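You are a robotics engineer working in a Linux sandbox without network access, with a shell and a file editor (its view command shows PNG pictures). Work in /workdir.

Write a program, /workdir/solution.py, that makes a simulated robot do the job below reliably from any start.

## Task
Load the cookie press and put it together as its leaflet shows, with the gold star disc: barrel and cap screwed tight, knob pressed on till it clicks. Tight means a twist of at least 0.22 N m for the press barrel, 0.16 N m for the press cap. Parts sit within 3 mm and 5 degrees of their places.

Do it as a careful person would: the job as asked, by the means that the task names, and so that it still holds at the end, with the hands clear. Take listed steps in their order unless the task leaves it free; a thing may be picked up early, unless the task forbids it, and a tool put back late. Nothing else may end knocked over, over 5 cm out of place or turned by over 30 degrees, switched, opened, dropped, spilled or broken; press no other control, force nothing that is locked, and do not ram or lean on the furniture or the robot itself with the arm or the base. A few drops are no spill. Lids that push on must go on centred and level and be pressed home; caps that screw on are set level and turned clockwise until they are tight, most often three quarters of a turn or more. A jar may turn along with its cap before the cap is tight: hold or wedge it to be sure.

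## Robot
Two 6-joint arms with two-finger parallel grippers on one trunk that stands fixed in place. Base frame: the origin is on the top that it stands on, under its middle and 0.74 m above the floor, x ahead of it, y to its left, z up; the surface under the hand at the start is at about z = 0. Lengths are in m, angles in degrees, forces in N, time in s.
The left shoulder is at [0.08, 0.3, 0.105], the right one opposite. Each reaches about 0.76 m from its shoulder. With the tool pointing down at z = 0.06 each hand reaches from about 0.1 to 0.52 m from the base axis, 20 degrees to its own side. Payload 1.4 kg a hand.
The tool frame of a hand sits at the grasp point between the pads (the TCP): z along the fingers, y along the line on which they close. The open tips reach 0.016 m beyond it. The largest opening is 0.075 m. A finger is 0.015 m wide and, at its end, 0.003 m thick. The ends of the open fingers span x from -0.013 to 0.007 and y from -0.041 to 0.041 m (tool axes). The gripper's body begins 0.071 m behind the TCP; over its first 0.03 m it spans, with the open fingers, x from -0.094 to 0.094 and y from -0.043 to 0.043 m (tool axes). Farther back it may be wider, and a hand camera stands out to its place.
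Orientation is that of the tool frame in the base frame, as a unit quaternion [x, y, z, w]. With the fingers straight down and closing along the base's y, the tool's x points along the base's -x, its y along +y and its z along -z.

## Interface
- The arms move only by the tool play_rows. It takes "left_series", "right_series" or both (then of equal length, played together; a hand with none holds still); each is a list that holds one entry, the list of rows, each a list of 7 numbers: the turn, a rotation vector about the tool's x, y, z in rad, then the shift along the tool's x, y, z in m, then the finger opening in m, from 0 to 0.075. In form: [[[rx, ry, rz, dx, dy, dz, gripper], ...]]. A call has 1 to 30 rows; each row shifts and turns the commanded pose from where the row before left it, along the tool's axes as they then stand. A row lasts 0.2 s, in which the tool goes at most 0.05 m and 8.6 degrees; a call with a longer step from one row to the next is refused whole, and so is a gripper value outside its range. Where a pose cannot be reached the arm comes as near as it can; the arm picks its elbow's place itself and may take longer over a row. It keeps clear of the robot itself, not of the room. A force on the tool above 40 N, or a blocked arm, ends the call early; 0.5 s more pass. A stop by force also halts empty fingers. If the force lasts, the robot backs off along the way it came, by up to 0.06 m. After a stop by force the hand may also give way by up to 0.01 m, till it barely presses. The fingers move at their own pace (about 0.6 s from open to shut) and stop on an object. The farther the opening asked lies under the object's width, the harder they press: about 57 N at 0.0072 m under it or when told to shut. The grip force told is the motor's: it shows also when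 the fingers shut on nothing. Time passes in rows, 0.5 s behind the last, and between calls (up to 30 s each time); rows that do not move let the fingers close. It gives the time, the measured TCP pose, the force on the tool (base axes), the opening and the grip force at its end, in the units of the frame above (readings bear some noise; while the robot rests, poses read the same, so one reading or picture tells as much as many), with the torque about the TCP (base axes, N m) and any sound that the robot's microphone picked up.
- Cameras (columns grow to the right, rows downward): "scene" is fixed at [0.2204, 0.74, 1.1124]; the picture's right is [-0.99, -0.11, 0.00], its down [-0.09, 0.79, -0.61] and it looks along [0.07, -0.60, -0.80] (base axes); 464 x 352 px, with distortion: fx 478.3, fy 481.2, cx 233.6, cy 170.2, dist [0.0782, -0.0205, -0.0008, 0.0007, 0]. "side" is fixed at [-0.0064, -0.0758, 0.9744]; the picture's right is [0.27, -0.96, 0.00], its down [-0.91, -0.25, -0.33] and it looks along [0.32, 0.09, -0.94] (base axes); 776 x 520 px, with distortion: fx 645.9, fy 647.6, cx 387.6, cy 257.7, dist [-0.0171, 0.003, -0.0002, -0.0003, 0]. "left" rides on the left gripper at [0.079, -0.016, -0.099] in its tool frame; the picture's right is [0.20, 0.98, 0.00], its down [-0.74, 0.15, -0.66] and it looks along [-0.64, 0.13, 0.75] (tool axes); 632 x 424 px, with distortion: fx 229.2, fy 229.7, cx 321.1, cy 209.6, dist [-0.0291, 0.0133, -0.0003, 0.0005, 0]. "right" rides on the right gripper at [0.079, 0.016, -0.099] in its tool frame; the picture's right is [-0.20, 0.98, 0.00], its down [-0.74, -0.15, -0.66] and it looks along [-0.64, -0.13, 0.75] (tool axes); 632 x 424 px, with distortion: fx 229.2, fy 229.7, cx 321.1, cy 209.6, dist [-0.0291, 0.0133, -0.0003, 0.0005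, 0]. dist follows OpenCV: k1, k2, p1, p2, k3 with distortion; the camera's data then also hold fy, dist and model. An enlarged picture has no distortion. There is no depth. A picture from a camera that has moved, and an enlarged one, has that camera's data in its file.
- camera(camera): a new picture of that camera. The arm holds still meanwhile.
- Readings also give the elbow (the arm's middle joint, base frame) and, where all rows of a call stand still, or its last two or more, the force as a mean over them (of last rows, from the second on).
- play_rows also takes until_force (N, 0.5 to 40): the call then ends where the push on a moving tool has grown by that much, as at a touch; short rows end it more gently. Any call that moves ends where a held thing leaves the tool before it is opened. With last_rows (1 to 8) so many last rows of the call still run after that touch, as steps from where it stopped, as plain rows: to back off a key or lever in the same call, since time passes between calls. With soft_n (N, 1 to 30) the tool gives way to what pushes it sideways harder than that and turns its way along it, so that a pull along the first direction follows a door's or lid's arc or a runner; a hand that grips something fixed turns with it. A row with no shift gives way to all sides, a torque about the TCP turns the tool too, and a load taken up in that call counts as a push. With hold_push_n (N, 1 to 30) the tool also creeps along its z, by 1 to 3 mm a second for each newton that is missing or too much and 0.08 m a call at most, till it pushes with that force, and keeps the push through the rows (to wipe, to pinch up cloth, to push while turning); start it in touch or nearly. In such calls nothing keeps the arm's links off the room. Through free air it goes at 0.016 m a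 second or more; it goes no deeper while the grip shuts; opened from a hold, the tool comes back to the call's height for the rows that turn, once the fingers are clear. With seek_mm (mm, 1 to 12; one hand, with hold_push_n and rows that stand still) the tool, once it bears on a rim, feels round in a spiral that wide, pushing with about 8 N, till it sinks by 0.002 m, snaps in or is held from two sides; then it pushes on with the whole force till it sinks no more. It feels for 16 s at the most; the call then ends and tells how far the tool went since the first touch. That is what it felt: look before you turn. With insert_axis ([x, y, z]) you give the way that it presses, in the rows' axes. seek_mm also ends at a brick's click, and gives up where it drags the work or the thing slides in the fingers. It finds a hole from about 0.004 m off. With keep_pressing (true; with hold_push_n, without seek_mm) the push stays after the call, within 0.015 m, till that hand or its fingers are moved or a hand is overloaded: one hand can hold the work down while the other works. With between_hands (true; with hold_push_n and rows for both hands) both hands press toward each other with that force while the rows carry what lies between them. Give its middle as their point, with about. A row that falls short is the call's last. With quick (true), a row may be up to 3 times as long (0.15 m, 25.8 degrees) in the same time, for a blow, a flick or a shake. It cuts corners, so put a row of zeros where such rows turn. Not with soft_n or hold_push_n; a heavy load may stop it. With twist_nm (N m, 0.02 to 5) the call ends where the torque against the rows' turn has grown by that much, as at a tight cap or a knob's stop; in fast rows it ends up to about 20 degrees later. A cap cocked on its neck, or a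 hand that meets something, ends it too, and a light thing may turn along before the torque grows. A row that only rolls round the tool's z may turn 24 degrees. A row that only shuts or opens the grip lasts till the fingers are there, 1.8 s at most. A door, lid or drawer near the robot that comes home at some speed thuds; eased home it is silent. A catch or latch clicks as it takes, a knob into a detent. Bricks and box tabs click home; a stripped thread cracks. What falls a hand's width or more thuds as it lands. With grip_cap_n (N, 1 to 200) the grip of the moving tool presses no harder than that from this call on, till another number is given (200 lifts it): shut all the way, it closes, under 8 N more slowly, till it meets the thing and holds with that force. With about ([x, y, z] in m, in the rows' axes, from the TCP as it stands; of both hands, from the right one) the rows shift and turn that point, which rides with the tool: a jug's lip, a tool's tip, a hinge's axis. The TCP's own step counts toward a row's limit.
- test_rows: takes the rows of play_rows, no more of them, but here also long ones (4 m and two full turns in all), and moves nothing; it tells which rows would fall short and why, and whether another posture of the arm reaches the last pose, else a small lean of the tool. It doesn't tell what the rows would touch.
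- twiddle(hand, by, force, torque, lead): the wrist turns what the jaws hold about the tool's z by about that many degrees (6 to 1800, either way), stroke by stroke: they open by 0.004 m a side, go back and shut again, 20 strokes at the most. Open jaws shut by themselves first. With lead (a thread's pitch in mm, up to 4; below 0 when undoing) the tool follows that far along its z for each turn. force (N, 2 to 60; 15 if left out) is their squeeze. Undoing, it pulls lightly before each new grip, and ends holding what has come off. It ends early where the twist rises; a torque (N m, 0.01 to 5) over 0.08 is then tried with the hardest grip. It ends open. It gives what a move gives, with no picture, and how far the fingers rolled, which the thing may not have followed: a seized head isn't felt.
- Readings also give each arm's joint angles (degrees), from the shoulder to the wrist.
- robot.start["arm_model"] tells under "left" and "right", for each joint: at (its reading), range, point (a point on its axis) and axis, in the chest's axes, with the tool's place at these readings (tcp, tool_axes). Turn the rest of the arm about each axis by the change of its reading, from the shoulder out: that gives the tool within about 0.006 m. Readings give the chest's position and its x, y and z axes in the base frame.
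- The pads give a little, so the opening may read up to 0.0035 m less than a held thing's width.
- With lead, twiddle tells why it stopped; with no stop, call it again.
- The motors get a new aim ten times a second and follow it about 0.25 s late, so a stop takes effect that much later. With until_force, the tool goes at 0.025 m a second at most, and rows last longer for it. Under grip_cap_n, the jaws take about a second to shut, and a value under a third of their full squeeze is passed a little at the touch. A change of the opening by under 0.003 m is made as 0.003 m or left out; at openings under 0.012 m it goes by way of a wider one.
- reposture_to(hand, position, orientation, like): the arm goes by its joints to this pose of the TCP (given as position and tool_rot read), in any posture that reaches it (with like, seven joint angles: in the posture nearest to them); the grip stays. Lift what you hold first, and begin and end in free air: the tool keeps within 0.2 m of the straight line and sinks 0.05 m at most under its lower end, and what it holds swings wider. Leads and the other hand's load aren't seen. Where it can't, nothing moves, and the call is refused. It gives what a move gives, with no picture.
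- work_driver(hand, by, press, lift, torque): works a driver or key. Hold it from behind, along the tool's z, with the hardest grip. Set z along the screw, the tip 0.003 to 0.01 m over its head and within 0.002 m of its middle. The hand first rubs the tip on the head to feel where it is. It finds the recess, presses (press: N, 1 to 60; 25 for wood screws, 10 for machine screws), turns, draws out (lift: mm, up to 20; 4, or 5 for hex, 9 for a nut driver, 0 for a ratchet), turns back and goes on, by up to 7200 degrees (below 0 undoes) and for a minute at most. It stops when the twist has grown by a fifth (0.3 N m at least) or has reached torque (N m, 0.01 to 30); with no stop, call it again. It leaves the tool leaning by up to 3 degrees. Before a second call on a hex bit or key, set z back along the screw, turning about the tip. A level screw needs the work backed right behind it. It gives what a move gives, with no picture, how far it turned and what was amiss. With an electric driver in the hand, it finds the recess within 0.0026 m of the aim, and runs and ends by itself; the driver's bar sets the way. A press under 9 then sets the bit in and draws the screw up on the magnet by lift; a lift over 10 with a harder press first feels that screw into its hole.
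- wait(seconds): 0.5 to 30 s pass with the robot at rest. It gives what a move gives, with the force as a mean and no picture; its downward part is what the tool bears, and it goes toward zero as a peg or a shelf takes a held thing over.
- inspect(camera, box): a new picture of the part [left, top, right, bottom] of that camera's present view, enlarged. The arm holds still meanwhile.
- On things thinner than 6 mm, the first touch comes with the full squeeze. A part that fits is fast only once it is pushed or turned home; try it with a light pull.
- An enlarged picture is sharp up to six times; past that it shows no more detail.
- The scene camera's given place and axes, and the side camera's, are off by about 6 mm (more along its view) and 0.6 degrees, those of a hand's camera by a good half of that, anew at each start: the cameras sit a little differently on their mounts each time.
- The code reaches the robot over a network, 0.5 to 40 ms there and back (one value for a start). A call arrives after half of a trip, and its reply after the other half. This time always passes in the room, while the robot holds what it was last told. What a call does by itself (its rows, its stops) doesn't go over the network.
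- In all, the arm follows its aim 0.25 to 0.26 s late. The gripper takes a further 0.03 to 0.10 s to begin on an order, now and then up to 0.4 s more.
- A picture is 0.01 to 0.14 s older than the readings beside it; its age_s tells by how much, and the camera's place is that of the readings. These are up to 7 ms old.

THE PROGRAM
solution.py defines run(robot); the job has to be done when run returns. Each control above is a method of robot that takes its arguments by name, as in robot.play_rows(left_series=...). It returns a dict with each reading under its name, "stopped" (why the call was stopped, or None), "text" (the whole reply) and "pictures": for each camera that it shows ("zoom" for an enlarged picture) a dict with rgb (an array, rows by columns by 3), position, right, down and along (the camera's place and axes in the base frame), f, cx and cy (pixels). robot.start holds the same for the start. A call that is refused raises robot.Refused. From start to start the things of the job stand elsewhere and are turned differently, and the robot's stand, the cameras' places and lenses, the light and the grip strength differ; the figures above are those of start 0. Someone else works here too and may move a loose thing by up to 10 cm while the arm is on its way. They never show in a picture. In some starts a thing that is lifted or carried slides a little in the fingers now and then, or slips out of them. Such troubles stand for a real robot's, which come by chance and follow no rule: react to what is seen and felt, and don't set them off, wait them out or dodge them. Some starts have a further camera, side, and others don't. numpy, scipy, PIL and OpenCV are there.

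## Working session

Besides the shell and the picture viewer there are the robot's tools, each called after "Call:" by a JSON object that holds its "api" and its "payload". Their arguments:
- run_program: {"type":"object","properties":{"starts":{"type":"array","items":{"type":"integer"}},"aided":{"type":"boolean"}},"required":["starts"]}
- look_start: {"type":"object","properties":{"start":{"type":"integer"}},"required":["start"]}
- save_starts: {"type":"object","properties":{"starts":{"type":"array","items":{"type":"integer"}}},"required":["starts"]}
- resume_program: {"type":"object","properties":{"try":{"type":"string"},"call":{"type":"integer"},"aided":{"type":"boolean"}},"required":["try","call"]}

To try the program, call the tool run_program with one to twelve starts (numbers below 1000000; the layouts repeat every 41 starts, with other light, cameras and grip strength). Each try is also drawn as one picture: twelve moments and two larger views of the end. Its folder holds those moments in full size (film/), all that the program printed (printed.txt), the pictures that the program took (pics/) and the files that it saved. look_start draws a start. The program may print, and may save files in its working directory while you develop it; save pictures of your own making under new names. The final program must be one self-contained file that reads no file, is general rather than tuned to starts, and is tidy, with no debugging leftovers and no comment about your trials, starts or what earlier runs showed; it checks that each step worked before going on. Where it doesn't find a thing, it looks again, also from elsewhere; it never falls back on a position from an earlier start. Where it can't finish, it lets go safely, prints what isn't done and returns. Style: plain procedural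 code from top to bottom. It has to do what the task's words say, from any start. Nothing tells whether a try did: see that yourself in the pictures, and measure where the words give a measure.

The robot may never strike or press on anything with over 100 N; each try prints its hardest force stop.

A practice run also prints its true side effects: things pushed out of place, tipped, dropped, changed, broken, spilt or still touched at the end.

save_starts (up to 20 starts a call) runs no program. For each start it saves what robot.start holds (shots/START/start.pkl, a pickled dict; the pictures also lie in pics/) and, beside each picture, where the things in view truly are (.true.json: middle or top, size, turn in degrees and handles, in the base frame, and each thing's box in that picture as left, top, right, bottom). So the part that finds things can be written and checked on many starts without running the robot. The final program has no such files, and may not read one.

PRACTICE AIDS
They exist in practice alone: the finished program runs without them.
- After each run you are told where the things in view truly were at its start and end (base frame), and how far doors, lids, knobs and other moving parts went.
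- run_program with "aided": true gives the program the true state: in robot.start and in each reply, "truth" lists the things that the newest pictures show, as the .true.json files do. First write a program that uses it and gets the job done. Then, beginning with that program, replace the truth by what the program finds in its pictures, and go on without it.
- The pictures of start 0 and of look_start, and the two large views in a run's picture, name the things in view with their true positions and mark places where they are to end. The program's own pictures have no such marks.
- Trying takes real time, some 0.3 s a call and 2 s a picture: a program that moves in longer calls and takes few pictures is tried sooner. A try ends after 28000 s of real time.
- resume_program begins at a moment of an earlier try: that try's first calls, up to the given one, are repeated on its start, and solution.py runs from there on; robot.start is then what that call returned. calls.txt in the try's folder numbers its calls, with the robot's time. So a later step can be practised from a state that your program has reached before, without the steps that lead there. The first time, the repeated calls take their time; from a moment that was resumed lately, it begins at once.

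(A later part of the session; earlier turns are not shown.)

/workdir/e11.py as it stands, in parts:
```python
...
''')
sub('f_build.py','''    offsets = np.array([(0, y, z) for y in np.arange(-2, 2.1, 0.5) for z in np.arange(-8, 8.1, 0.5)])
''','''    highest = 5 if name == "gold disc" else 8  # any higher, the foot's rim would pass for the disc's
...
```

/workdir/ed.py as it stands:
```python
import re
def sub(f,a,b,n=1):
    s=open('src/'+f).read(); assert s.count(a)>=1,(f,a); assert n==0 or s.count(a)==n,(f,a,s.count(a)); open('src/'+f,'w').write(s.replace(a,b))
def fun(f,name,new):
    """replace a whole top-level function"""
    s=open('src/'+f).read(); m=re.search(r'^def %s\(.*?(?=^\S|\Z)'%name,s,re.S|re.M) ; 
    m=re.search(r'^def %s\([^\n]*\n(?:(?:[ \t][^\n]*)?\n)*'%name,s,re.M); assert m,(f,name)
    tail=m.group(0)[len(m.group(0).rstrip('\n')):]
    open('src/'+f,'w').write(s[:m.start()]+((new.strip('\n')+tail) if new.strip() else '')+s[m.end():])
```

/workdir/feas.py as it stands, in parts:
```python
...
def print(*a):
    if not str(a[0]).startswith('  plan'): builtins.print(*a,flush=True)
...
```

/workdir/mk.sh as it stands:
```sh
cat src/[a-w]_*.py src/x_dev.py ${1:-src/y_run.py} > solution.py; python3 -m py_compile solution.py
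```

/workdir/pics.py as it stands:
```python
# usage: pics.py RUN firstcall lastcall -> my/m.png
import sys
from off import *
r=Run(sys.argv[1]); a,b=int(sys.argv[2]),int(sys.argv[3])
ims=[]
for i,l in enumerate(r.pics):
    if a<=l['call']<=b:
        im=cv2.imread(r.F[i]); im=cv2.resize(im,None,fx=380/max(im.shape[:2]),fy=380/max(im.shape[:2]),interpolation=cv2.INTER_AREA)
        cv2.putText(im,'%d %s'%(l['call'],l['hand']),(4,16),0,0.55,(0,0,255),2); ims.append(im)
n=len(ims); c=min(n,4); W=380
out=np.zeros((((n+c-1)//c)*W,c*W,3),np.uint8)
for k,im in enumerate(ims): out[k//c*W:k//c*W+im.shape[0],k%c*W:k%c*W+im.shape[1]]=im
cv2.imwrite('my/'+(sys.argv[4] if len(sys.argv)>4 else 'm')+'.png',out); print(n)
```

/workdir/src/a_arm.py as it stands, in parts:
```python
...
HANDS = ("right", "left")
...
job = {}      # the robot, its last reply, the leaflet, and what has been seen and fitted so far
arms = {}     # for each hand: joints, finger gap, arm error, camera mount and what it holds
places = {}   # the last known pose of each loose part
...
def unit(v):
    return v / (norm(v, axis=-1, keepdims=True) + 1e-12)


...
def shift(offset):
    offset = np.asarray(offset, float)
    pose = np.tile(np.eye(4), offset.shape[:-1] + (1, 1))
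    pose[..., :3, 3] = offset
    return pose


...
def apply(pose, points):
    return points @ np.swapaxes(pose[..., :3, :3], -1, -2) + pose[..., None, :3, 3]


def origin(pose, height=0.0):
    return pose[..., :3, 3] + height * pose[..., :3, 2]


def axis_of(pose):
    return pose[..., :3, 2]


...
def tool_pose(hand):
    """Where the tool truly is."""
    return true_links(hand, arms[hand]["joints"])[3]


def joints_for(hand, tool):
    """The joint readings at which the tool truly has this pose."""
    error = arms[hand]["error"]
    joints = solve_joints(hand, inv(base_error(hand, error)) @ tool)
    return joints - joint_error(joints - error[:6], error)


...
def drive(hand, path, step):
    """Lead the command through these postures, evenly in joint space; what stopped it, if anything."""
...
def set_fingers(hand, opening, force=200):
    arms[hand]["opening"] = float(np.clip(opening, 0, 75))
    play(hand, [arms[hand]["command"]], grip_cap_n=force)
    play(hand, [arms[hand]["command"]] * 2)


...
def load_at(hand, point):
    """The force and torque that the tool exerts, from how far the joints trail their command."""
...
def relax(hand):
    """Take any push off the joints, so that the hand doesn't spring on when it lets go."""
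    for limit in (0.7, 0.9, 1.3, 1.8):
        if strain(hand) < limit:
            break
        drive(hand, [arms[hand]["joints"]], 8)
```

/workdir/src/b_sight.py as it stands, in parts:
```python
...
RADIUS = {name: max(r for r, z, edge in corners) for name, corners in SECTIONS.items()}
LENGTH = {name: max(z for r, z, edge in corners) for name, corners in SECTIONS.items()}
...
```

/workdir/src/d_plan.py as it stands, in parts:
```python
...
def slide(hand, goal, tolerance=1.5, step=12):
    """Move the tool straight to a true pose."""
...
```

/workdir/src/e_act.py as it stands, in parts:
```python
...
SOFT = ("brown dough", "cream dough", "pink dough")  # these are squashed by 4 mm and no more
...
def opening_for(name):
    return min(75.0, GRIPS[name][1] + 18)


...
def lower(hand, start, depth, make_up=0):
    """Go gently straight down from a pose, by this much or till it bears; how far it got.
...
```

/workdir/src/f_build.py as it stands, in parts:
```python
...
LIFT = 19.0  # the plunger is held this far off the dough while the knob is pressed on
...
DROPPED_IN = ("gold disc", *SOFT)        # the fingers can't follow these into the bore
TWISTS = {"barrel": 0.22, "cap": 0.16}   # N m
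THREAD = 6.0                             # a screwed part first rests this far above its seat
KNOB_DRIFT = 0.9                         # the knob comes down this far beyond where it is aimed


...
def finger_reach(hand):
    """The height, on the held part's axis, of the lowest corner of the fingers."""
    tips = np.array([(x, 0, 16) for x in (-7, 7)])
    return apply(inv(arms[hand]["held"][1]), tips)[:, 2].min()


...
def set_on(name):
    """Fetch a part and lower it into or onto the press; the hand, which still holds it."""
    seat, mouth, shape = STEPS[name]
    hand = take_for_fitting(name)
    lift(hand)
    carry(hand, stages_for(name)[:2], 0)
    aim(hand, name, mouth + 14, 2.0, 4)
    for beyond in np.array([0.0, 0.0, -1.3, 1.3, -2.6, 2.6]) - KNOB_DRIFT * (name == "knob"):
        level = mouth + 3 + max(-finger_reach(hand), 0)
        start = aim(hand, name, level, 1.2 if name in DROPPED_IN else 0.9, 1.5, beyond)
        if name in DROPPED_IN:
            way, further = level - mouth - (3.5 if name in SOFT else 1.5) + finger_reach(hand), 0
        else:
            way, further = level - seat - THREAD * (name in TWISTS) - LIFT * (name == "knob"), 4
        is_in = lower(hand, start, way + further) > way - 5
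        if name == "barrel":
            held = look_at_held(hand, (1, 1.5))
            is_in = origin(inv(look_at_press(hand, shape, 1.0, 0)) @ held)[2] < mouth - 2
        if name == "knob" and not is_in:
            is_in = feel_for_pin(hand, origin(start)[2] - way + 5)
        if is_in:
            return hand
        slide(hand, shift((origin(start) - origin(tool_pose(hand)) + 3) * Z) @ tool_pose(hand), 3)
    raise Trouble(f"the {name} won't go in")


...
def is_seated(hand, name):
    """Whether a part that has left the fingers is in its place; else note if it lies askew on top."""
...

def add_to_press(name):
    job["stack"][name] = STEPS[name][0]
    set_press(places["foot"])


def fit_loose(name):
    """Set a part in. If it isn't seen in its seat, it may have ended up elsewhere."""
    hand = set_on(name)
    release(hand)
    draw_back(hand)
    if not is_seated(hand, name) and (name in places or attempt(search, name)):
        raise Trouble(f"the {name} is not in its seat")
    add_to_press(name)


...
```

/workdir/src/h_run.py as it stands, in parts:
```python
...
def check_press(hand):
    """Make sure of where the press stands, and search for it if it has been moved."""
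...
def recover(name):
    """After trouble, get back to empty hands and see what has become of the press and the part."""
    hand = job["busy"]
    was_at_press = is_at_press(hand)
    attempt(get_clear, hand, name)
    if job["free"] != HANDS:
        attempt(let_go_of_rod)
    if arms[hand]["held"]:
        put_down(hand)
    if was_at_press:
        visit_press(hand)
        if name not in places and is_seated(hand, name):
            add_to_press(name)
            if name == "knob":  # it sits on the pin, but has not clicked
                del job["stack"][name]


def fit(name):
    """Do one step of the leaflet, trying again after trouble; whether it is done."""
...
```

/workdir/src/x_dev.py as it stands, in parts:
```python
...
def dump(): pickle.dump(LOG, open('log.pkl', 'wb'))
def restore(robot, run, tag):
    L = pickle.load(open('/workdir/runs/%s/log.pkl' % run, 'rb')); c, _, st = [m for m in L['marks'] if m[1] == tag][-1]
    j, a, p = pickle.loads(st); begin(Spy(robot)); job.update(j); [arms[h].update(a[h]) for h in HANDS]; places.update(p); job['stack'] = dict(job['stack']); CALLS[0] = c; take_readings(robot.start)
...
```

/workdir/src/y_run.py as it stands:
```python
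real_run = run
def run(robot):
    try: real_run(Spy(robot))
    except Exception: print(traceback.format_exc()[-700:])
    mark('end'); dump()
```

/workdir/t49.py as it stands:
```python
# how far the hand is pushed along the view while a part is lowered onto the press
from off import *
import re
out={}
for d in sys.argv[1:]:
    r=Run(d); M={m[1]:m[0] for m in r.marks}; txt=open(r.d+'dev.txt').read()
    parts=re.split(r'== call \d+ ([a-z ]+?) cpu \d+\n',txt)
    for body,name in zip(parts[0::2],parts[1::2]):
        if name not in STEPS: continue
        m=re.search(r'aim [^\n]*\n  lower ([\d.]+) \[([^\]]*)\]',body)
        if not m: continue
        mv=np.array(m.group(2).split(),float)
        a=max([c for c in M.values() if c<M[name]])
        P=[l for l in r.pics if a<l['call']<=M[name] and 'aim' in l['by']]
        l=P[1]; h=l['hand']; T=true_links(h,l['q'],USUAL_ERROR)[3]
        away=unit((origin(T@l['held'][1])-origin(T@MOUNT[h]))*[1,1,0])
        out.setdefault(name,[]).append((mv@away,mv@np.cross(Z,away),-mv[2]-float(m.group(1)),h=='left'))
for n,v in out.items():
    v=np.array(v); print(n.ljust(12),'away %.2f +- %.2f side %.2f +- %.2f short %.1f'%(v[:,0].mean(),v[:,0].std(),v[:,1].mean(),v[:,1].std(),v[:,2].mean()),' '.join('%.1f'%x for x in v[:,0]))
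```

```bash
cd /workdir
cat > e14.py <<'EOF'
from ed import *
sub('f_build.py','''KNOB_DRIFT = 0.9                         # the knob comes down this far beyond where it is aimed
''','''# A part comes down this far beyond the place that the camera sees it over.
DRIFTS = {**dict.fromkeys(SOFT, 1.7), "plunger": -1.1, "cap": 0.9, "collar": -1.0, "knob": 0.9}
''')
sub('f_build.py','''- KNOB_DRIFT * (name == "knob"):''','''- DRIFTS.get(name, 0):''')
sub('f_build.py','''            way, further = level - mouth - (3.5 if name in SOFT else 1.5) + finger_reach(hand), 0
        else:
            way, further = level - seat - THREAD * (name in TWISTS) - LIFT * (name == "knob"), 4
        is_in = lower(hand, start, way + further) > way - 5
''','''            way = level - mouth - (3.5 if name in SOFT else 1.5) + finger_reach(hand)
            is_in = lower(hand, start, way, make_up=4) > way - 3
        else:
            way = level - seat - THREAD * (name in TWISTS) - LIFT * (name == "knob")
            is_in = lower(hand, start, way + 4) > way - 5
        if name in SOFT and norm((origin(tool_pose(hand)) - origin(start))[:2]) > 1.9:
            is_in = False  # dough that rubs on the mouth turns in the fingers, and would jam
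''')
sub('f_build.py','''def add_to_press(name):''','''def nudge(hand, name):
    """Tip a part that has jammed aslant in the mouth upright, by stroking its high side outward."""
    pose = places.pop(name)
    axis = axis_of(pose) * np.sign(axis_of(pose)[2])
    uphill = unit(Z - axis[2] * axis)
    touch = origin(pose, LENGTH[name] / 2) + LENGTH[name] / 2 * axis + NUDGE[0] * RADIUS[name] * uphill
    set_fingers(hand, 0, 20)
    tool = tool_pose(hand)
    tips = apply(tool, np.array([(x, 0, 16) for x in (-7, 7)]))
    start = shift(touch + 8 * Z - tips[tips[:, 2].argmin()]) @ tool
    slide(hand, shift(6 * Z) @ start, 2, 8)
    slide(hand, start, 1, 8)
    lower(hand, start, 8 + NUDGE[1])
    drive(hand, [joints_for(hand, shift(NUDGE[2] * unit(uphill * [1, 1, 0]) - (8 + NUDGE[3]) * Z) @ start)], 2)
    print("  nudged", origin(tool_pose(hand)) - origin(start), load_at(hand, touch))  # DEV
    relax(hand)
    slide(hand, shift(6 * Z) @ start, 3)
    slide(hand, tool, 3)
    set_fingers(hand, opening_for(name))


def add_to_press(name):''')
EOF
python3 e14.py
cat > x_exp.py <<'EOF'
def run(robot):
    global NUDGE
    try:
        restore(robot, RUN, TAG)
        places.pop(name); job['busy'] = hand; arms[hand]['opening'] = 57.0
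        for h in HANDS: arms[h]['command'] = arms[h]['joints']
        check_press(hand)
        for NUDGE in TRIES:
            if is_seated(hand, name): builtins.print('seated'); break
            if name not in places: builtins.print('lost'); break
            builtins.print(NUDGE, origin(places[name]), axis_of(places[name]))
            nudge(hand, name)
    except Exception: builtins.print(traceback.format_exc()[-900:])
    dump()
RUN, TAG, name, hand = '044_start25', 'barrel', 'brown dough', 'left'
TRIES = [(0.5, 4, 9, 5)] * 4
EOF
sh mk.sh x_exp.py
```

```text
(no output)
```

Call:
{"api": "resume_program", "payload": {"try": "044_start25", "call": 441}}

```text
start 25: the program ran to its end; ended at 487 s after 23 calls; force stops 0; side effects: none; picture: runs/052_start25/film.png
truly, at the start (base frame, m): cookie press foot middle [0.394, -0.061, 0.017], turned -75.0 degrees; gold star disc middle [0.355, 0.08, 0.02], turned -90.0 degrees; brown dough round middle [0.235, 0.22, 0.017], turned 41.0 degrees; cream dough round middle [0.355, 0.16, 0.022], turned -90.0 degrees; pink dough round middle [0.492, 0.212, 0.017], turned 7.0 degrees; press plunger middle [0.511, -0.378, 0.042], turned 68.0 degrees; orange stop collar middle [0.309, -0.313, 0.017], turned 151.0 degrees; press barrel middle [0.417, -0.344, 0.035], turned -89.0 degrees; press cap middle [0.312, -0.231, 0.018], turned -145.0 degrees; plunger knob middle [0.279, -0.047, 0.015], turned 178.0 degrees; press parts board middle [0.355, -0.28, 0.005], turned -90.0 degrees; dough board middle [0.355, 0.12, 0.009], turned -90.0 degrees; black cross disc middle [0.437, 0.08, 0.02], turned -90.0 degrees; silver sun disc middle [0.273, 0.08, 0.02], turned -90.0 degrees; cookie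 press leaflet middle [0.621, -0.09, 0.133], turned -92.0 degrees
truly, at the end (base frame, m): cookie press foot middle [0.407, -0.048, 0.017], turned -147.0 degrees; gold star disc middle [0.407, -0.049, 0.022], turned 177.0 degrees; brown dough round middle [0.407, -0.047, 0.036], turned -62.0 degrees; cream dough round middle [0.355, 0.16, 0.022], turned -90.0 degrees; pink dough round middle [0.492, 0.212, 0.017], turned 7.0 degrees; press plunger middle [0.511, -0.378, 0.042], turned 68.0 degrees; orange stop collar middle [0.309, -0.313, 0.017], turned 151.0 degrees; press barrel middle [0.407, -0.048, 0.077], turned -55.0 degrees; press cap middle [0.312, -0.231, 0.018], turned -145.0 degrees; plunger knob middle [0.279, -0.047, 0.015], turned 178.0 degrees; black cross disc middle [0.437, 0.08, 0.02], turned -90.0 degrees; silver sun disc middle [0.273, 0.08, 0.02], turned -90.0 degrees; dough board middle [0.355, 0.12, 0.009], turned -90.0 degrees; cookie press leaflet middle [0.621, -0.09, 0.133], turned -92.0 degrees; press parts board middle [0.355, -0.28, 0.005], turned -90.0 degrees
(0.5, 4, 9, 5) [409.61 -50.41 121.43] [-0.11  0.31  0.94]
seated
```

```bash
cd /workdir && cat runs/052_start25/dev.txt | cut -c1-150; sed -i "s/'044_start25', 'barrel', 'brown dough', 'left'/'044_start29', 'cream dough', 'pink dough', 'right'/" x_exp.py; sh mk.sh x_exp.py
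```

```text
  press mouth 0.43 [408.93 -47.39   1.52] [ 0.43 -0.48]
  height brown dough [408.75 -47.21   2.53] rest 0.58 0.34 [0. 0.] part 0.54 0.35 [ 0.  -7.5]
  askew brown dough 0.65 [409.61 -50.41 121.43] [-0.11  0.31  0.94] 0.40349385
  lower 12.0 [ 0.96 -0.74 -6.72] [ 0.46 -0.76 -1.77 -0.05 -0.07  0.02] 0.0
  nudged [ 2.15 -5.19 -7.14] [ 0.34 -0.95 -1.72  0.07 -0.01  0.09]
  height brown dough [408.63 -46.34   1.88] rest 0.69 0.37 [0. 0.] part 0.60 0.37 [-0.5 -0.5]
```

Call:
{"api": "resume_program", "payload": {"try": "044_start29", "call": 493}}

```text
start 29: the program ran to its end; ended at 524 s after 20 calls; force stops 0; side effects: none; picture: runs/053_start29/film.png
truly, at the start (base frame, m): cookie press foot middle [0.324, -0.06, 0.017], turned -57.0 degrees; gold star disc middle [0.341, 0.07, 0.02], turned -92.0 degrees; brown dough round middle [0.206, 0.148, 0.018], turned -114.0 degrees; cream dough round middle [0.344, 0.15, 0.022], turned -92.0 degrees; pink dough round middle [0.279, 0.225, 0.012], turned -163.0 degrees; press plunger middle [0.461, -0.389, 0.045], turned -131.0 degrees; orange stop collar middle [0.35, -0.33, 0.017], turned -90.0 degrees; press barrel middle [0.183, -0.169, 0.026], turned 56.0 degrees; press cap middle [0.35, -0.245, 0.018], turned -90.0 degrees; plunger knob middle [0.285, -0.167, 0.015], turned -44.0 degrees; press parts board middle [0.355, -0.28, 0.005], turned -90.0 degrees; dough board middle [0.343, 0.11, 0.009], turned -92.0 degrees; black cross disc middle [0.423, 0.067, 0.02], turned -92.0 degrees; cookie press leaflet middle [0.607, -0.105, 0.133], turned -87.0 degrees; silver sun disc middle [0.259, 0.073, 0.02], turned -92.0 degrees
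truly, at the end (base frame, m): cookie press foot middle [0.332, -0.047, 0.017], turned -81.0 degrees; brown dough round middle [0.331, -0.048, 0.036], turned 152.0 degrees; cream dough round middle [0.332, -0.048, 0.06], turned -135.0 degrees; pink dough round middle [0.332, -0.047, 0.084], turned 167.0 degrees; press plunger middle [0.461, -0.389, 0.045], turned -131.0 degrees; orange stop collar middle [0.35, -0.33, 0.017], turned -90.0 degrees; press barrel middle [0.332, -0.047, 0.076], turned -158.0 degrees; press cap middle [0.35, -0.245, 0.018], turned -90.0 degrees; plunger knob middle [0.285, -0.167, 0.015], turned -44.0 degrees; silver sun disc middle [0.259, 0.073, 0.02], turned -92.0 degrees; black cross disc middle [0.423, 0.067, 0.02], turned -92.0 degrees; dough board middle [0.343, 0.11, 0.009], turned -92.0 degrees; press parts board middle [0.355, -0.28, 0.005], turned -90.0 degrees; cookie press leaflet middle [0.607, -0.105, 0.133], turned -87.0 degrees
(0.5, 4, 9, 5) [335.56 -43.07 119.85] [-0.28 -0.17  0.94]
seated
```

```bash
cd /workdir && cat > e15.py <<'EOF'
from ed import *
fun('f_build.py','nudge','''
def nudge(hand, name):
    """With shut fingers, stroke a part that lies aslant in the mouth: dough tips upright toward its
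    high side, and the disc slides off the rim toward its low side."""
    pose = places.pop(name)
    axis = axis_of(pose) * np.sign(axis_of(pose)[2])
    uphill = unit(Z - axis[2] * axis)
    touch = origin(pose, LENGTH[name] / 2) + (LENGTH[name] * axis + RADIUS[name] * uphill) / 2
    stroke = unit(uphill * [1, 1, 0]) * (9 if name in SOFT else -9)
    set_fingers(hand, 0, 20)
    tool = tool_pose(hand)
    tips = apply(tool, TIP_CORNERS)
    start = shift(touch + 8 * Z - tips[tips[:, 2].argmin()]) @ tool
    slide(hand, shift(6 * Z) @ start, 2, 8)
    slide(hand, start, 1, 8)
    lower(hand, start, 12)
    drive(hand, [joints_for(hand, shift(stroke - 13 * Z) @ start)], 2)
    print("  nudged", origin(tool_pose(hand)) - origin(start), load_at(hand, touch))  # DEV
    relax(hand)
    slide(hand, shift(6 * Z) @ start, 3)
    slide(hand, tool, 3)
    set_fingers(hand, opening_for(name))


def gets_seated(hand, name):
    """Whether a part that has left the fingers is in its place, if need be after a few nudges."""
    for nudges in range(5):
        if is_seated(hand, name):
            return True
        if nudges == 4 or name not in places or name not in DROPPED_IN:
            return False
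        nudge(hand, name)
''')
sub('f_build.py','''    tips = np.array([(x, 0, 16) for x in (-7, 7)])
    return apply(inv(arms[hand]["held"][1]), tips)[:, 2].min()''','''    return apply(inv(arms[hand]["held"][1]), TIP_CORNERS)[:, 2].min()''')
sub('f_build.py','''"collar": -1.0, "knob": 0.9}
''','''"collar": -1.0, "knob": 0.9}
TIP_CORNERS = np.array([(-7, 0, 16), (7, 0, 16)])
''')
sub('f_build.py','if not is_seated(hand, name) and (name in places','if not gets_seated(hand, name) and (name in places')
sub('h_run.py','if name not in places and is_seated(hand, name):','if name not in places and gets_seated(hand, name):')
EOF
python3 e15.py
cat > x_exp.py <<'EOF'
def run(robot):
    try:
        restore(robot, RUN, TAG)
        DRIFTS['gold disc'] = OFF
        builtins.print(fit('gold disc'))
    except Exception: builtins.print(traceback.format_exc()[-900:])
    dump()
RUN, TAG, OFF = '044_start25', 'surveyed', -5
EOF
sh mk.sh x_exp.py
```

```text
(no output)
```

Call:
{"api": "resume_program", "payload": {"try": "044_start25", "call": 128}}

```text
start 25: the program ran to its end; ended at 239 s after 91 calls; force stops 0; side effects: none; picture: runs/054_start25/film.png
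truly, at the start (base frame, m): cookie press foot middle [0.394, -0.061, 0.017], turned -75.0 degrees; gold star disc middle [0.355, 0.08, 0.02], turned -90.0 degrees; brown dough round middle [0.235, 0.22, 0.017], turned 41.0 degrees; cream dough round middle [0.355, 0.16, 0.022], turned -90.0 degrees; pink dough round middle [0.492, 0.212, 0.017], turned 7.0 degrees; press plunger middle [0.511, -0.378, 0.042], turned 68.0 degrees; orange stop collar middle [0.309, -0.313, 0.017], turned 151.0 degrees; press barrel middle [0.417, -0.344, 0.035], turned -89.0 degrees; press cap middle [0.312, -0.231, 0.018], turned -145.0 degrees; plunger knob middle [0.279, -0.047, 0.015], turned 178.0 degrees; press parts board middle [0.355, -0.28, 0.005], turned -90.0 degrees; dough board middle [0.355, 0.12, 0.009], turned -90.0 degrees; black cross disc middle [0.437, 0.08, 0.02], turned -90.0 degrees; silver sun disc middle [0.273, 0.08, 0.02], turned -90.0 degrees; cookie press leaflet middle [0.621, -0.09, 0.133], turned -92.0 degrees
truly, at the end (base frame, m): cookie press foot middle [0.394, -0.061, 0.017], turned -75.0 degrees; gold star disc middle [0.397, -0.059, 0.029], turned -90.0 degrees; brown dough round middle [0.235, 0.22, 0.017], turned 41.0 degrees; cream dough round middle [0.355, 0.16, 0.022], turned -90.0 degrees; pink dough round middle [0.492, 0.212, 0.017], turned 7.0 degrees; press plunger middle [0.511, -0.378, 0.042], turned 68.0 degrees; orange stop collar middle [0.309, -0.313, 0.017], turned 151.0 degrees; press barrel middle [0.417, -0.344, 0.035], turned -89.0 degrees; press cap middle [0.312, -0.231, 0.018], turned -145.0 degrees; plunger knob middle [0.279, -0.047, 0.015], turned 178.0 degrees; press parts board middle [0.355, -0.28,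 0.005], turned -90.0 degrees; dough board middle [0.355, 0.12, 0.009], turned -90.0 degrees; silver sun disc middle [0.273, 0.08, 0.02], turned -90.0 degrees; black cross disc middle [0.437, 0.08, 0.02], turned -90.0 degrees
[219] trouble: the gold disc is nowhere to be seen
True
```

```bash
cd /workdir && cat runs/054_start25/dev.txt | cut -c1-150 | tail -8; python3 pics.py 054_start25 160 170
```

```text
  press foot 0.77 [396.46 -61.51  -0.06] [-0.4   0.09]
  aim 37.85059587720714 [  3.78   1.55 -11.47] 0.17
  press foot 0.78 [395.9  -61.34  -0.35] [-0.35  0.11]
  aim 37.85059587720714 [-0.94  0.16 -0.57] 0.19
  lower 1.3 [ 1.4   0.75 -1.29] [ 0.09  0.16 -1.33 -0.01 -0.01 -0.01] 2.0
  height gold disc [396.34 -61.35   0.43] rest 0.77 0.37 [0. 0.] part 0.32 0.14 [-1.5 -7.5]
  askew gold disc 0.63 [400.33 -58.79  26.24] [-0.34 -0.21  0.92] 0.12237058
trouble: the gold disc is nowhere to be seen
2
```

View /workdir/my/m.png

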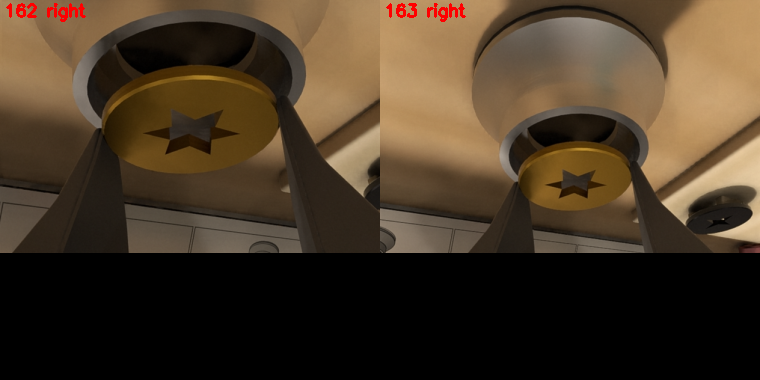

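```bash
cd /workdir && python3 pics.py 054_start25 171 180; cat src/c_find.py
```

```text
5


# ---------------------------------------------------------------- finding things

# A paint is log(red / green), log(blue / green) and log(green), each beyond that of the table's
# wood, followed by how much each may vary.
TEAL = (-0.8, 0.28, 0.05, 0.3, 0.1, 0.5)
MIRROR = (0.0, 0.0, 0.0, 9.0, 9.0, 9.0)
PAPER = (-0.16, 0.22, 0.2, 0.04, 0.06, 0.5)
# For each part: its paint, the height and radius of the painted piece, and the tilts it may rest at.
LOOKS = {
    "cap": (TEAL, 12, 28, (0, 0, 0, 15, 180)),
    "gold disc": ((0.05, -0.7, 0.1, 0.15, 0.25, 0.5), 3, 23, (0, 0, 0, 15)),
    "foot": (MIRROR, 20, 40, (0,)),
    "collar": ((0.35, -0.25, -0.05, 0.12, 0.17, 0.4), 9, 13, (0, 0, 25, 90)),
    "pink dough": ((0.24, 0.33, -0.05, 0.07, 0.08, 0.4), 15, 20, (0, 0, 23, 90)),
    "brown dough": ((0.17, 0.09, -0.7, 0.06, 0.06, 0.3), 15, 20, (0, 0, 23, 90)),
    "cream dough": ((-0.11, 0.03, 0.45, 0.08, 0.06, 0.28), 22, 19, (0, 0, 23, 90)),
    "barrel": ((-0.6, 0.26, -0.1, 0.22, 0.1, 0.5), 17, 16, (92, 92, 92, 84, 99, 0, 180)),
    "knob": (TEAL, 20, 18, (0, 0, 20, 62, 94, 160, 180)),
    "plunger": ((-0.16, 0.24, 0.3, 0.04, 0.06, 0.35), 9, 20, (0, 0, 20, 20, 95, 103)),
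    "black disc": ((-0.14, 0.26, -0.9, 0.06, 0.09, 0.5), 3, 23, (0,)),
    "silver disc": ((-0.16, 0.24, 0.16, 0.04, 0.06, 0.45), 3, 23, (0,)),
}
# Heights at which parts stand upright until they are moved: on the table, on pegs, on the board.
STANDS_AT = {"foot": 0, "gold disc": 18, "silver disc": 18, "black disc": 18, "cap": 10, "collar": 10}
PALE = ("cream dough", "plunger")  # hard to tell from the dough board by paint
CELL = 3.0
TABLE = np.stack(np.meshgrid(np.arange(0, 640, CELL), np.arange(-680, 560, CELL), [20.0], indexing="ij"), -1)[:, :, 0]


def colour_logs(picture):
    if "logs" not in picture:
        picture["logs"] = np.log(cv2.GaussianBlur(picture["rgb"], (0, 0), 0.8) + 4)
    return np.moveaxis(picture["logs"], -1, 0)


def overview(hand):
    """A picture of the camera's whole view; it also tells the colour of the table's wood."""
    picture = take_picture(hand)
    pixels = project(picture, TABLE[20:-25].reshape(-1, 3))
    column, row = np.rint(pixels[pixel_values(picture["open"], pixels, 0) > 0]).astype(int).T
    if len(row) > 500:
        red, green, blue = colour_logs(picture)[:, row, column]
        arms[hand]["wood"].append(np.median([red - green, blue - green, green], axis=1))
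    return picture


def likeness(picture, paint):
    """How well each pixel matches a paint; an overexposed channel may be brighter than it reads."""
    reddish, bluish, level = paint[:3] + np.median(arms[picture["hand"]]["wood"], axis=0)
    red, green, blue = colour_logs(picture)
    green = np.where(green > np.log(252), np.maximum(green, blue - bluish), green)
    red = np.where(red > np.log(252), np.maximum(red, green + reddish), red)
    misses = np.stack([red - green - reddish, blue - green - bluish, green - level], axis=-1) / paint[3:]
    return np.float32(np.exp(-0.5 * (misses ** 2).sum(axis=-1)) * picture["open"])


def peaks(scores, least, count):
    """The places on the table with the highest scores in their neighbourhoods."""
    tops = (scores == cv2.dilate(scores, np.ones((9, 9)))) & (scores > least)
    return list(TABLE[tops][np.argsort(-scores[tops])[:count]])


def outline_ratings(picture, shape, height, cells):
    """How well a shape's outline shows, if it stands with this height in line with cells of the table."""
    eye, ratings = origin(picture["eye"]), np.zeros(cells.shape)
    if cells.any():
        rays = TABLE[cells] - eye
        poses = shift(eye + rays * (height + 3 - eye[2]) / rays[:, 2:] - height * Z)
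        ratings[cells] = rate_poses(picture, shape, poses, 2.0, round(extent(shape)[2] / 3.5))
    return ratings


def likely_spots(picture, name, shape):
    """Where a patch of a part's paint and size shows or, if its paint tells little, its outline."""
    paint, height, radius, tilts = LOOKS[name]
    pixels = np.float32(project(picture, TABLE))
    in_view = (norm(TABLE - origin(picture["eye"]), axis=-1) < 520) & (pixel_values(picture["open"], pixels, 0) > 0)
    if name == "foot":
        return peaks(outline_ratings(picture, shape, height, in_view), 0.58 if len(shape) == 1 else 0.47, 2)
    from_above = cv2.remap(likeness(picture, paint), pixels, None, cv2.INTER_LINEAR)
    patch, ground = (cv2.GaussianBlur(from_above, (0, 0), share * radius / CELL) for share in (0.6, 1.3))
    spots = peaks((patch - 0.8 * ground) * in_view, 0.02, 6)
    if name in PALE:
        spots += peaks(outline_ratings(picture, shape, height, in_view & (patch > 0.15)), 0.4, 3)
    if name == "barrel":  # upright, it shows little of its paint from above
        spots += peaks(outline_ratings(picture, shape, height, in_view & (ground > 0.003)), 0.48, 2)
    return spots


def resting_poses(picture, name, spot, count):
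    """Random poses in which a part could lie with its painted piece in line with this spot."""
    paint, height, radius, tilts = LOOKS[name]
    random = job["random"]
    poses = (spin(Z, random.uniform(0, 360, count)) @ spin(Y, random.choice(tilts, count))
             @ spin(random.normal(0, 2, (count, 3))) @ shift(-height * Z))
    level = random.uniform(-3, 20 if "disc" in name else 12, count) - lowest_point(name, poses)
    spreads = random.choice((5, 14, 14), (count, 1)) if name == "barrel" else 2 + RADIUS[name] / 8
    eye = origin(picture["eye"])
    rays = spot + spreads * random.normal(size=(count, 3)) * [1, 1, 0] - eye
    return shift(eye + rays * (level[:, None] - eye[2]) / rays[:, 2:]) @ poses


def rough_fit(picture, name, shape, spot):
    """The resting poses at a spot that suit an overview best, and the first one's rating."""
    poses, step = resting_poses(picture, name, spot, 2000 if LENGTH[name] > 50 else 600), round(RADIUS[name] / 4)
    for spread in (5, 3, 2) * (name == "barrel"):
        ratings = rate_poses(picture, shape, poses, 0.6 * spread, step)
        poses = scatter(poses[np.argsort(-ratings)[:40]], LENGTH[name] / 2, 20, spread, spread)
    ratings = rate_poses(picture, shape, poses, 1.5, step)
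    return poses[np.argsort(-ratings)[:30]], ratings.max()


def has_paint(picture, name, pose):
    """How much of the part's painted piece shows its paint."""
    paint, height, radius, tilts = LOOKS[name]
    points, directions, visible = contour(alone(name), *map(float, facing(pose, picture["eye"])[1:]), 3)
    shares = (0.9, 0.96) if name == "barrel" and abs(axis_of(pose)[2]) > 0.7 else (0.6, 0.75, 0.9)
    points = points[abs(points[:, 2] - height) < (5.6 if name == "barrel" else 23)] - height * Z
    points = np.vstack([share * points for share in shares]) + height * Z
    pixels = project(picture, apply(facing(pose, picture["eye"])[0], points))
    return np.percentile(pixel_values(likeness(picture, paint), pixels, 0), 75)


def is_taken(name, pose):
    """Whether another part is known to lie there."""
    middle = origin(pose, LOOKS[name][1])
    return any(norm(origin(there, LOOKS[other][1]) - middle) < 0.7 * max(RADIUS[name], RADIUS[other]) + 8
               for other, there in places.items()
               if other != name and not (name == "foot" and other in job["stack"]))


def look_closely(hand, shape, guesses, spread):
    """Fit a shape in an enlarged picture: its pose and rating."""
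    low, high, radius = extent(shape)
    guesses = guesses.reshape(-1, 4, 4)
    middles = origin(guesses, (low + high) / 2)
    size = np.hypot(radius, (high - low) / 2) + np.median(norm(middles - middles[0], axis=1))
    picture = close_up(hand, middles[0], size + 2 * spread[0] + 4)
    return (guesses[0], 0.0) if picture is None else fit_shape(picture, shape, guesses, spread)


def detect(picture, name):
    """Look for a part anywhere in an overview: the poses that bear a close look, with ratings."""
    shape = alone(name) + (("barrel", 24),) * (name == "foot" and "barrel" in job["stack"])
    candidates, found = [], []
    for spot in likely_spots(picture, name, shape):
        guesses, rating = rough_fit(picture, name, shape, spot)
        least = {"foot": 0.36, "barrel": 0.46}.get(name, 0.5)
        if rating > least and has_paint(picture, name, guesses[0]) > 0.2:
            candidates.append((rating, guesses))
    for _, guesses in sorted(candidates, key=lambda candidate: -candidate[0])[:3]:
        if any(norm(origin(pose, 10) - origin(guesses[0], 10)) < 8 for pose, rating in found):
            continue
        pose, rating = look_closely(picture["hand"], shape, guesses, (3, 6))
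        odd_tilt = min(abs(angle_between(axis_of(pose), Z) - tilt) for tilt in LOOKS[name][3])
        rating -= 0.004 * odd_tilt
        if rating > 0.5 and has_paint(picture, name, pose) > 0.3:
            found.append((pose, rating))
    return found


def is_resting(name, pose):
    """Whether a part with this pose would lie on the table, a board or a peg."""
    return -7 < lowest_point(name, pose) < (25 if "disc" in name else 17)


def above_table(name, pose):
    """A part that seems to reach into the table lies on it."""
    return shift(max(-lowest_point(name, pose), 0) * Z) @ pose


def find_leaflet(pictures):
    """Place the leaflet: its z runs up the face from the middle of the lower edge, x into it."""
    half = LEAFLET_WIDTH / 2
    across = np.linspace(12 - half, half - 12, 21)
    on = np.array([(0, y, z) for y in across for z in (6, 30, 55)]
                  + [(0, y, z) for y in across[[0, -1]] for z in range(10, 70, 6)])
    off = np.array([(0, y, z) for y in across for z in (-8, -20)]
                   + [(0, y, z) for y in (-half - 20, -half - 8, half + 8, half + 20) for z in range(5, 65, 6)])
    maps = [np.where(picture["open"] > 0, cv2.dilate(likeness(picture, PAPER), np.ones((3, 3))), np.nan)
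            for picture in pictures]
    guesses = job["random"].uniform((340, -320, -8), (640, 220, 8), (2500, 3))
    for spread in (10, 5, 3, 0):
        poses = shift(guesses * [1, 1, 0]) @ spin(Z, guesses[:, 2]) @ spin(Y, LEAFLET_LEAN)
        ratings = 0
        for picture, paper in zip(pictures, maps):
            for points, sign in ((on, 1), (off, -1)):
                values = pixel_values(paper, project(picture, apply(poses, points)), np.nan)
                ratings = ratings + sign * np.nansum(values - 0.3, axis=1) / len(points)
        best = np.argsort(-ratings)[:20]
        guesses = np.repeat(guesses[best], 25, axis=0)
        guesses += job["random"].normal(0, spread, guesses.shape) * [1, 1, 0.2]
    if ratings[best[0]] > 0.25:
        job["leaflet"] = poses[best[0]]


def find_board(pictures, names):
    """Place the board that carries these parts by its upper edges."""
    carried = np.array([origin(places[name]) for name in names if name in places])
    if len(carried):
        shares = np.linspace(-0.9, 0.9, 10)
        outline = BOARD * np.array([(s, side, 1) for side in (-1, 1) for s in shares]
                                   + [(side, s, 1) for side in (-1, 1) for s in shares])
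        directions = np.repeat([X, Y], 20, axis=0)
        guesses = job["random"].uniform((-70, -70, -7), (70, 70, 7), (3000, 3)) + carried.mean(axis=0) * [1, 1, 0]
        for spread in (4, 2, 1, 0):
            poses = shift(guesses * [1, 1, 0]) @ spin(Z, guesses[:, 2])
            ratings = sum(np.nansum(edge_support(picture, apply(poses, outline), directions, 1.5 + spread / 2) - 0.3, axis=1)
                          for picture in pictures)
            best = np.argsort(-ratings)[:20]
            guesses = np.repeat(guesses[best], 20, axis=0)
            guesses += job["random"].normal(0, spread, guesses.shape) * [1, 1, 0.4]
        job["boards"].append(poses[best[0]])


def without_leaflet(picture):
    """A copy of an overview in which the leaflet, with its drawings of the parts, is hidden."""
    picture = dict(picture, open=picture["open"].copy())
    if job["leaflet"] is not None:
        face = apply(job["leaflet"], np.array([(0, y, z) for y in np.linspace(-0.5, 0.5, 15) * LEAFLET_WIDTH
                                               for z in np.linspace(15, LEAFLET_LENGTH, 8)]))
        face = face[apply(inv(picture["eye"]), face)[:, 2] > 30]
        if len(face):
            cover(picture, face)
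    return picture


def sighted_poses(errors):
    """All sightings in the base frame, if the arms have these errors."""
    hands, names, joints, poses, ratings = (np.array(column) for column in zip(*job["sightings"]))
    ranges = norm(origin(poses) - origin(MOUNT["left"]) * [1, 0, 1], axis=1)
    for hand, error in zip(HANDS, errors):
        mine = hands == hand
        if mine.any():
            poses[mine] = true_links(hand, joints[mine], error)[3] @ poses[mine]
    return names, poses, ratings, (ranges / 220) ** 2


def calibration_misfit(deviations):
    """How far the sightings disagree with each other and with the heights that parts stand at."""
    names, poses, ratings, noise = sighted_poses(USUAL_ERROR + ERROR_SPREAD * deviations.reshape(2, -1))
    misfit, shares = [], []
    for name in set(names) & set(STANDS_AT):
        mine, blur = poses[names == name], noise[names == name, None]
        one, other = np.triu_indices(len(mine), 1)
        alone_misfit = np.c_[origin(mine)[:, 2] - STANDS_AT[name], 100 * axis_of(mine)[:, :2]] / blur
        misfit += [alone_misfit, origin(mine[one] - mine[other], LENGTH[name]) / np.hypot(blur[one], blur[other])]
        shares += [1] * len(mine) + [2 / len(mine)] * len(one)
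    misfit = np.vstack(misfit)
    size = (misfit ** 2).sum(axis=1) + 1e-9
    softened = misfit * np.sqrt(np.array(shares) * 9 * np.log1p(size / 9) / size)[:, None]
    return np.r_[softened.ravel(), deviations]


def calibrate_arms():
    """Fit both arms' errors to all sightings so far."""
    if any(sighting[1] in STANDS_AT for sighting in job["sightings"]):
        deviations = np.ravel([(arms[hand]["error"] - USUAL_ERROR) / ERROR_SPREAD for hand in HANDS])
        deviations = least_squares(calibration_misfit, deviations, max_nfev=25, ftol=1e-4).x
        for hand, row in zip(HANDS, deviations.reshape(2, -1)):
            arms[hand]["error"] = USUAL_ERROR + ERROR_SPREAD * row


def place_sighted_parts():
    """Give each part the pose that most of its sightings agree on; how many do, for each part."""
    places.clear()
    counts = dict.fromkeys(LOOKS, 0)
    if job["sightings"]:
        names, poses, ratings, noise = sighted_poses([arms[hand]["error"] for hand in HANDS])
        for name in LOOKS:
            mine = [k for k in np.flatnonzero(names == name)
                    if is_resting(name, poses[k]) and not is_taken(name, poses[k])]
            if mine:
                ends = origin(poses[mine], LENGTH[name] / 2 if "dough" in name else LENGTH[name])
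                agree = norm(ends[:, None] - ends, axis=2) < 12
                votes = agree @ (ratings[mine] - 0.45) + 0.1 * (ratings[mine] - 0.1 * noise[mine])
                places[name] = above_table(name, poses[mine][votes.argmax()])
                counts[name] = agree[votes.argmax()].sum()
    return counts


def note_sightings(picture, names):
    hand = picture["hand"]
    for name in names:
        for pose, rating in detect(picture, name):
            job["sightings"].append((hand, name, arms[hand]["joints"], inv(tool_pose(hand)) @ pose, rating))


def survey_view(hand, overviews):
    """Take in one view: refine the arms' errors, the leaflet's place and those of the parts."""
    overviews.append(dict(overview(hand), joints=arms[hand]["joints"]))
    if job["leaflet"] is None:
        find_leaflet(overviews[-1:])
    note_sightings(without_leaflet(overviews[-1]), STANDS_AT)
    calibrate_arms()
    for picture in overviews:
        picture["eye"] = true_links(picture["hand"], picture["joints"])[3] @ arms[picture["hand"]]["mount"]
    find_leaflet(overviews)
    counts = place_sighted_parts()
    note_sightings(without_leaflet(overviews[-1]), [name for name in LOOKS if name not in STANDS_AT and counts[name] < 3])
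    place_sighted_parts()
```

View /workdir/my/m.png

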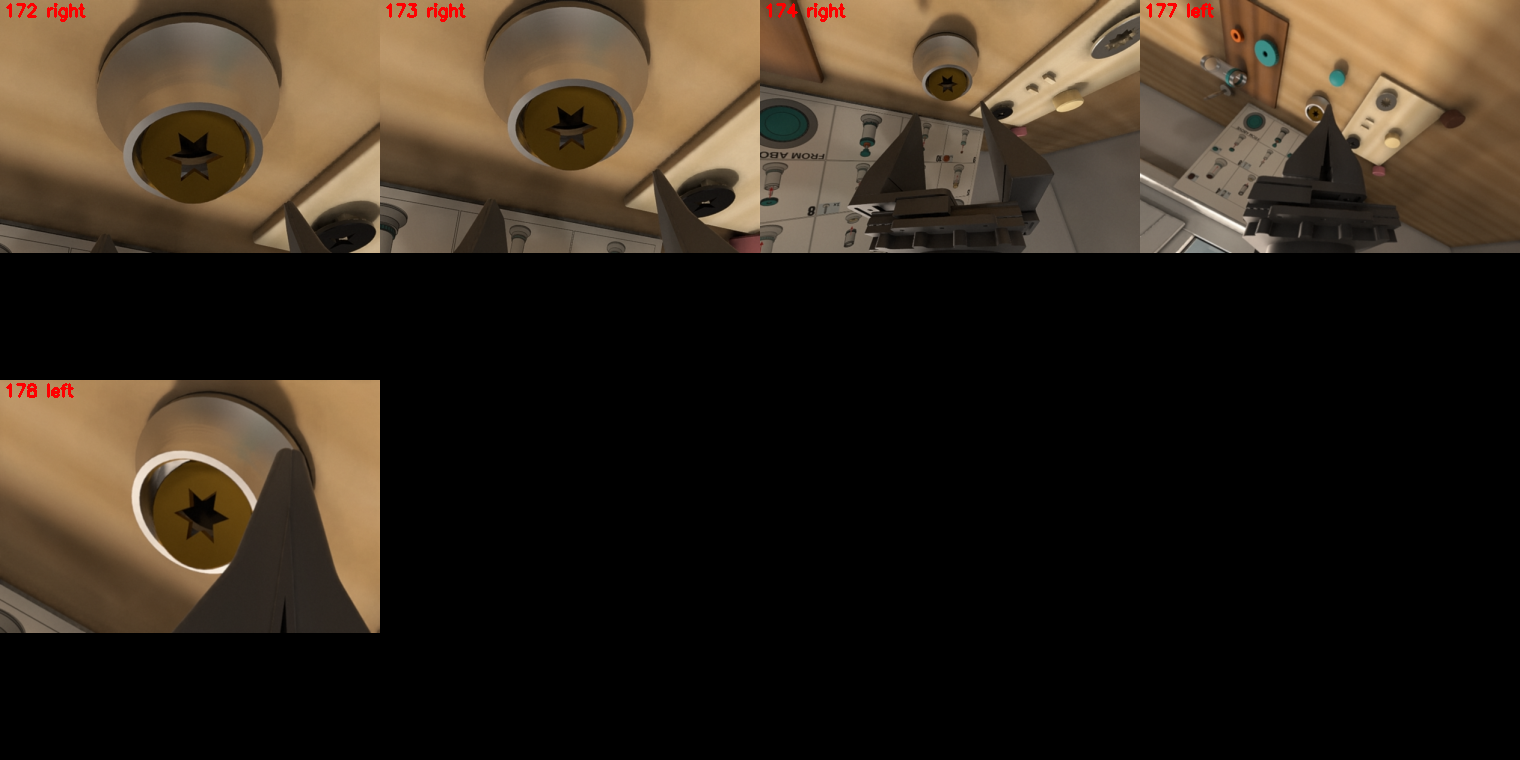

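```bash
cd /workdir && grep -h -B2 "askew" runs/03[5-9]_*/dev.txt runs/04[0-4]_*/dev.txt | cut -c1-130 | grep -v "^--" | grep -E "askew|hole" | head -40; echo; grep -h -A1 "height gold" runs/04[1-4]_*/dev.txt | grep -v "^--" | cut -c1-130 | paste - - | cut -c1-150
```

```text
  askew gold disc 0.53 [307.13 -69.9   35.29] [-0.02 -0.12  0.99]
  askew gold disc 0.64 [306.26 -70.51  35.93] [ 0.06 -0.05  1.  ]
  askew gold disc 0.59 [314.01 -81.15  20.94] [ 0.06 -0.09  0.99]
  askew gold disc 0.63 [338.45  23.7   23.02] [ 0.12 -0.08  0.99]
  askew cream dough 0.45 [340.69  33.24 108.42] [0.13 0.1  0.99] 0.037869304
  askew gold disc 0.69 [387.06  31.55  22.91] [ 0.11 -0.08  0.99] 0.029184977
  askew pink dough 0.54 [ 305.63 -162.07  138.8 ] [-0.07 -0.32  0.94] 4.7824024e-06
  askew gold disc 0.73 [ 268.18 -171.68   26.38] [-0.2  -0.16  0.97] 0.9429039
  askew pink dough 0.47 [340.19 -51.9  114.29] [-0.17  0.04  0.98] 7.4281365e-05
  hole 0.35
  askew gold disc 0.62 [321.47 -59.08  27.11] [ 0.15 -0.1   0.98] 0.91392225
  askew brown dough 0.65 [409.55 -50.33 121.51] [-0.1   0.31  0.94] 0.41565585
  askew brown dough 0.64 [409.18 -49.83 121.75] [-0.19  0.39  0.9 ] 0.6771873
  askew brown dough 0.59 [416.93 -51.09 118.54] [-0.27  0.33  0.9 ] 0.40462187
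  askew pink dough 0.72 [335.46 -43.12 119.89] [-0.28 -0.17  0.94] 0.75376624

  height gold disc [277.57 -61.52   1.47] rest 0.83 0.45 [0. 0.] part 0.89 0.51 [1.  0.5]	  hole 0.03
  height gold disc [389.22  31.98   1.31] rest 0.84 0.45 [0. 0.] part 0.90 0.56 [1.5 0.5]	  hole -0.06
  height gold disc [372.36  36.98   2.43] rest 0.85 0.46 [0. 0.] part 0.86 0.54 [0.  0.5]	  hole 0.65
  height gold disc [220.65 -40.03   0.5 ] rest 0.86 0.47 [0. 0.] part 0.90 0.56 [0.5 1. ]	  hole 0.10
  height gold disc [393.58 -17.91   2.38] rest 0.79 0.44 [0. 0.] part 0.87 0.53 [ 0.5 -0.5]	  hole 0.31
  height gold disc [ 265.5  -171.53    0.52] rest 0.85 0.47 [0. 0.] part 0.83 0.56 [0. 0.]	  hole 0.44
  height gold disc [327.42 -56.05   1.73] rest 0.79 0.38 [0. 0.] part 0.90 0.46 [ 0. -1.]	  hole 0.61
  height gold disc [ 349.12 -109.97    1.78] rest 0.83 0.42 [0. 0.] part 0.92 0.56 [-0.5 -0.5]	  hole 0.45
  height gold disc [377.14  25.08   1.92] rest 0.85 0.45 [0. 0.] part 0.90 0.51 [ 0. -1.]	  hole 0.12
  height gold disc [255.09 -96.82   2.09] rest 0.80 0.40 [0. 0.] part 0.78 0.42 [-0.5 -1. ]	  hole 0.28
  height gold disc [258.86 -30.77  -0.34] rest 0.87 0.47 [0. 0.] part 0.87 0.56 [0.5 0. ]	  hole 0.22
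  height gold disc [285.33  -7.03   1.03] rest 0.87 0.46 [0. 0.] part 0.92 0.58 [-0.5 -0.5]	  hole 0.35
  height gold disc [324.32 -61.71   1.72] rest 0.84 0.46 [0. 0.] part 0.84 0.57 [-0.5  7.5]	  hole 0.35
  height gold disc [357.87  22.37   1.45] rest 0.87 0.47 [0. 0.] part 0.84 0.52 [-1. -1.]	  hole 0.19
  height gold disc [315.51 -91.59   1.95] rest 0.83 0.42 [0. 0.] part 0.93 0.44 [ 1.  -0.5]	  hole 0.29
  height gold disc [338.29  56.52   1.22] rest 0.86 0.45 [0. 0.] part 0.86 0.51 [-0.5  0. ]	  hole 0.49
  height gold disc [316.76 -58.44   2.57] rest 0.82 0.42 [0. 0.] part 0.91 0.49 [ 0.  -0.5]	  hole 0.44
  height gold disc [382.81   2.8    2.13] rest 0.80 0.42 [0. 0.] part 0.82 0.46 [-1.  0.]	  hole 0.38
  height gold disc [398.85 -64.8   -0.24] rest 0.84 0.43 [0. 0.] part 0.90 0.45 [-1.  0.]	  hole -0.00
  height gold disc [322.79  -5.21   2.17] rest 0.85 0.46 [0. 0.] part 0.81 0.50 [0.5 1. ]	  hole 0.39
  height gold disc [342.14 -48.31   1.35] rest 0.85 0.45 [0. 0.] part 0.81 0.44 [-0.5  0.5]	  hole 0.45
  height gold disc [ 377.91 -155.34    2.48] rest 0.89 0.49 [0. 0.] part 0.88 0.54 [0.5 0.5]	  hole 0.42
  height gold disc [320.77 -62.46   2.88] rest 0.84 0.45 [0. 0.] part 0.86 0.39 [ 1.  -0.5]	  hole -0.16
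  height gold disc [281.75  10.86   1.11] rest 0.84 0.46 [0. 0.] part 0.91 0.50 [0. 0.]	  hole 0.41
```

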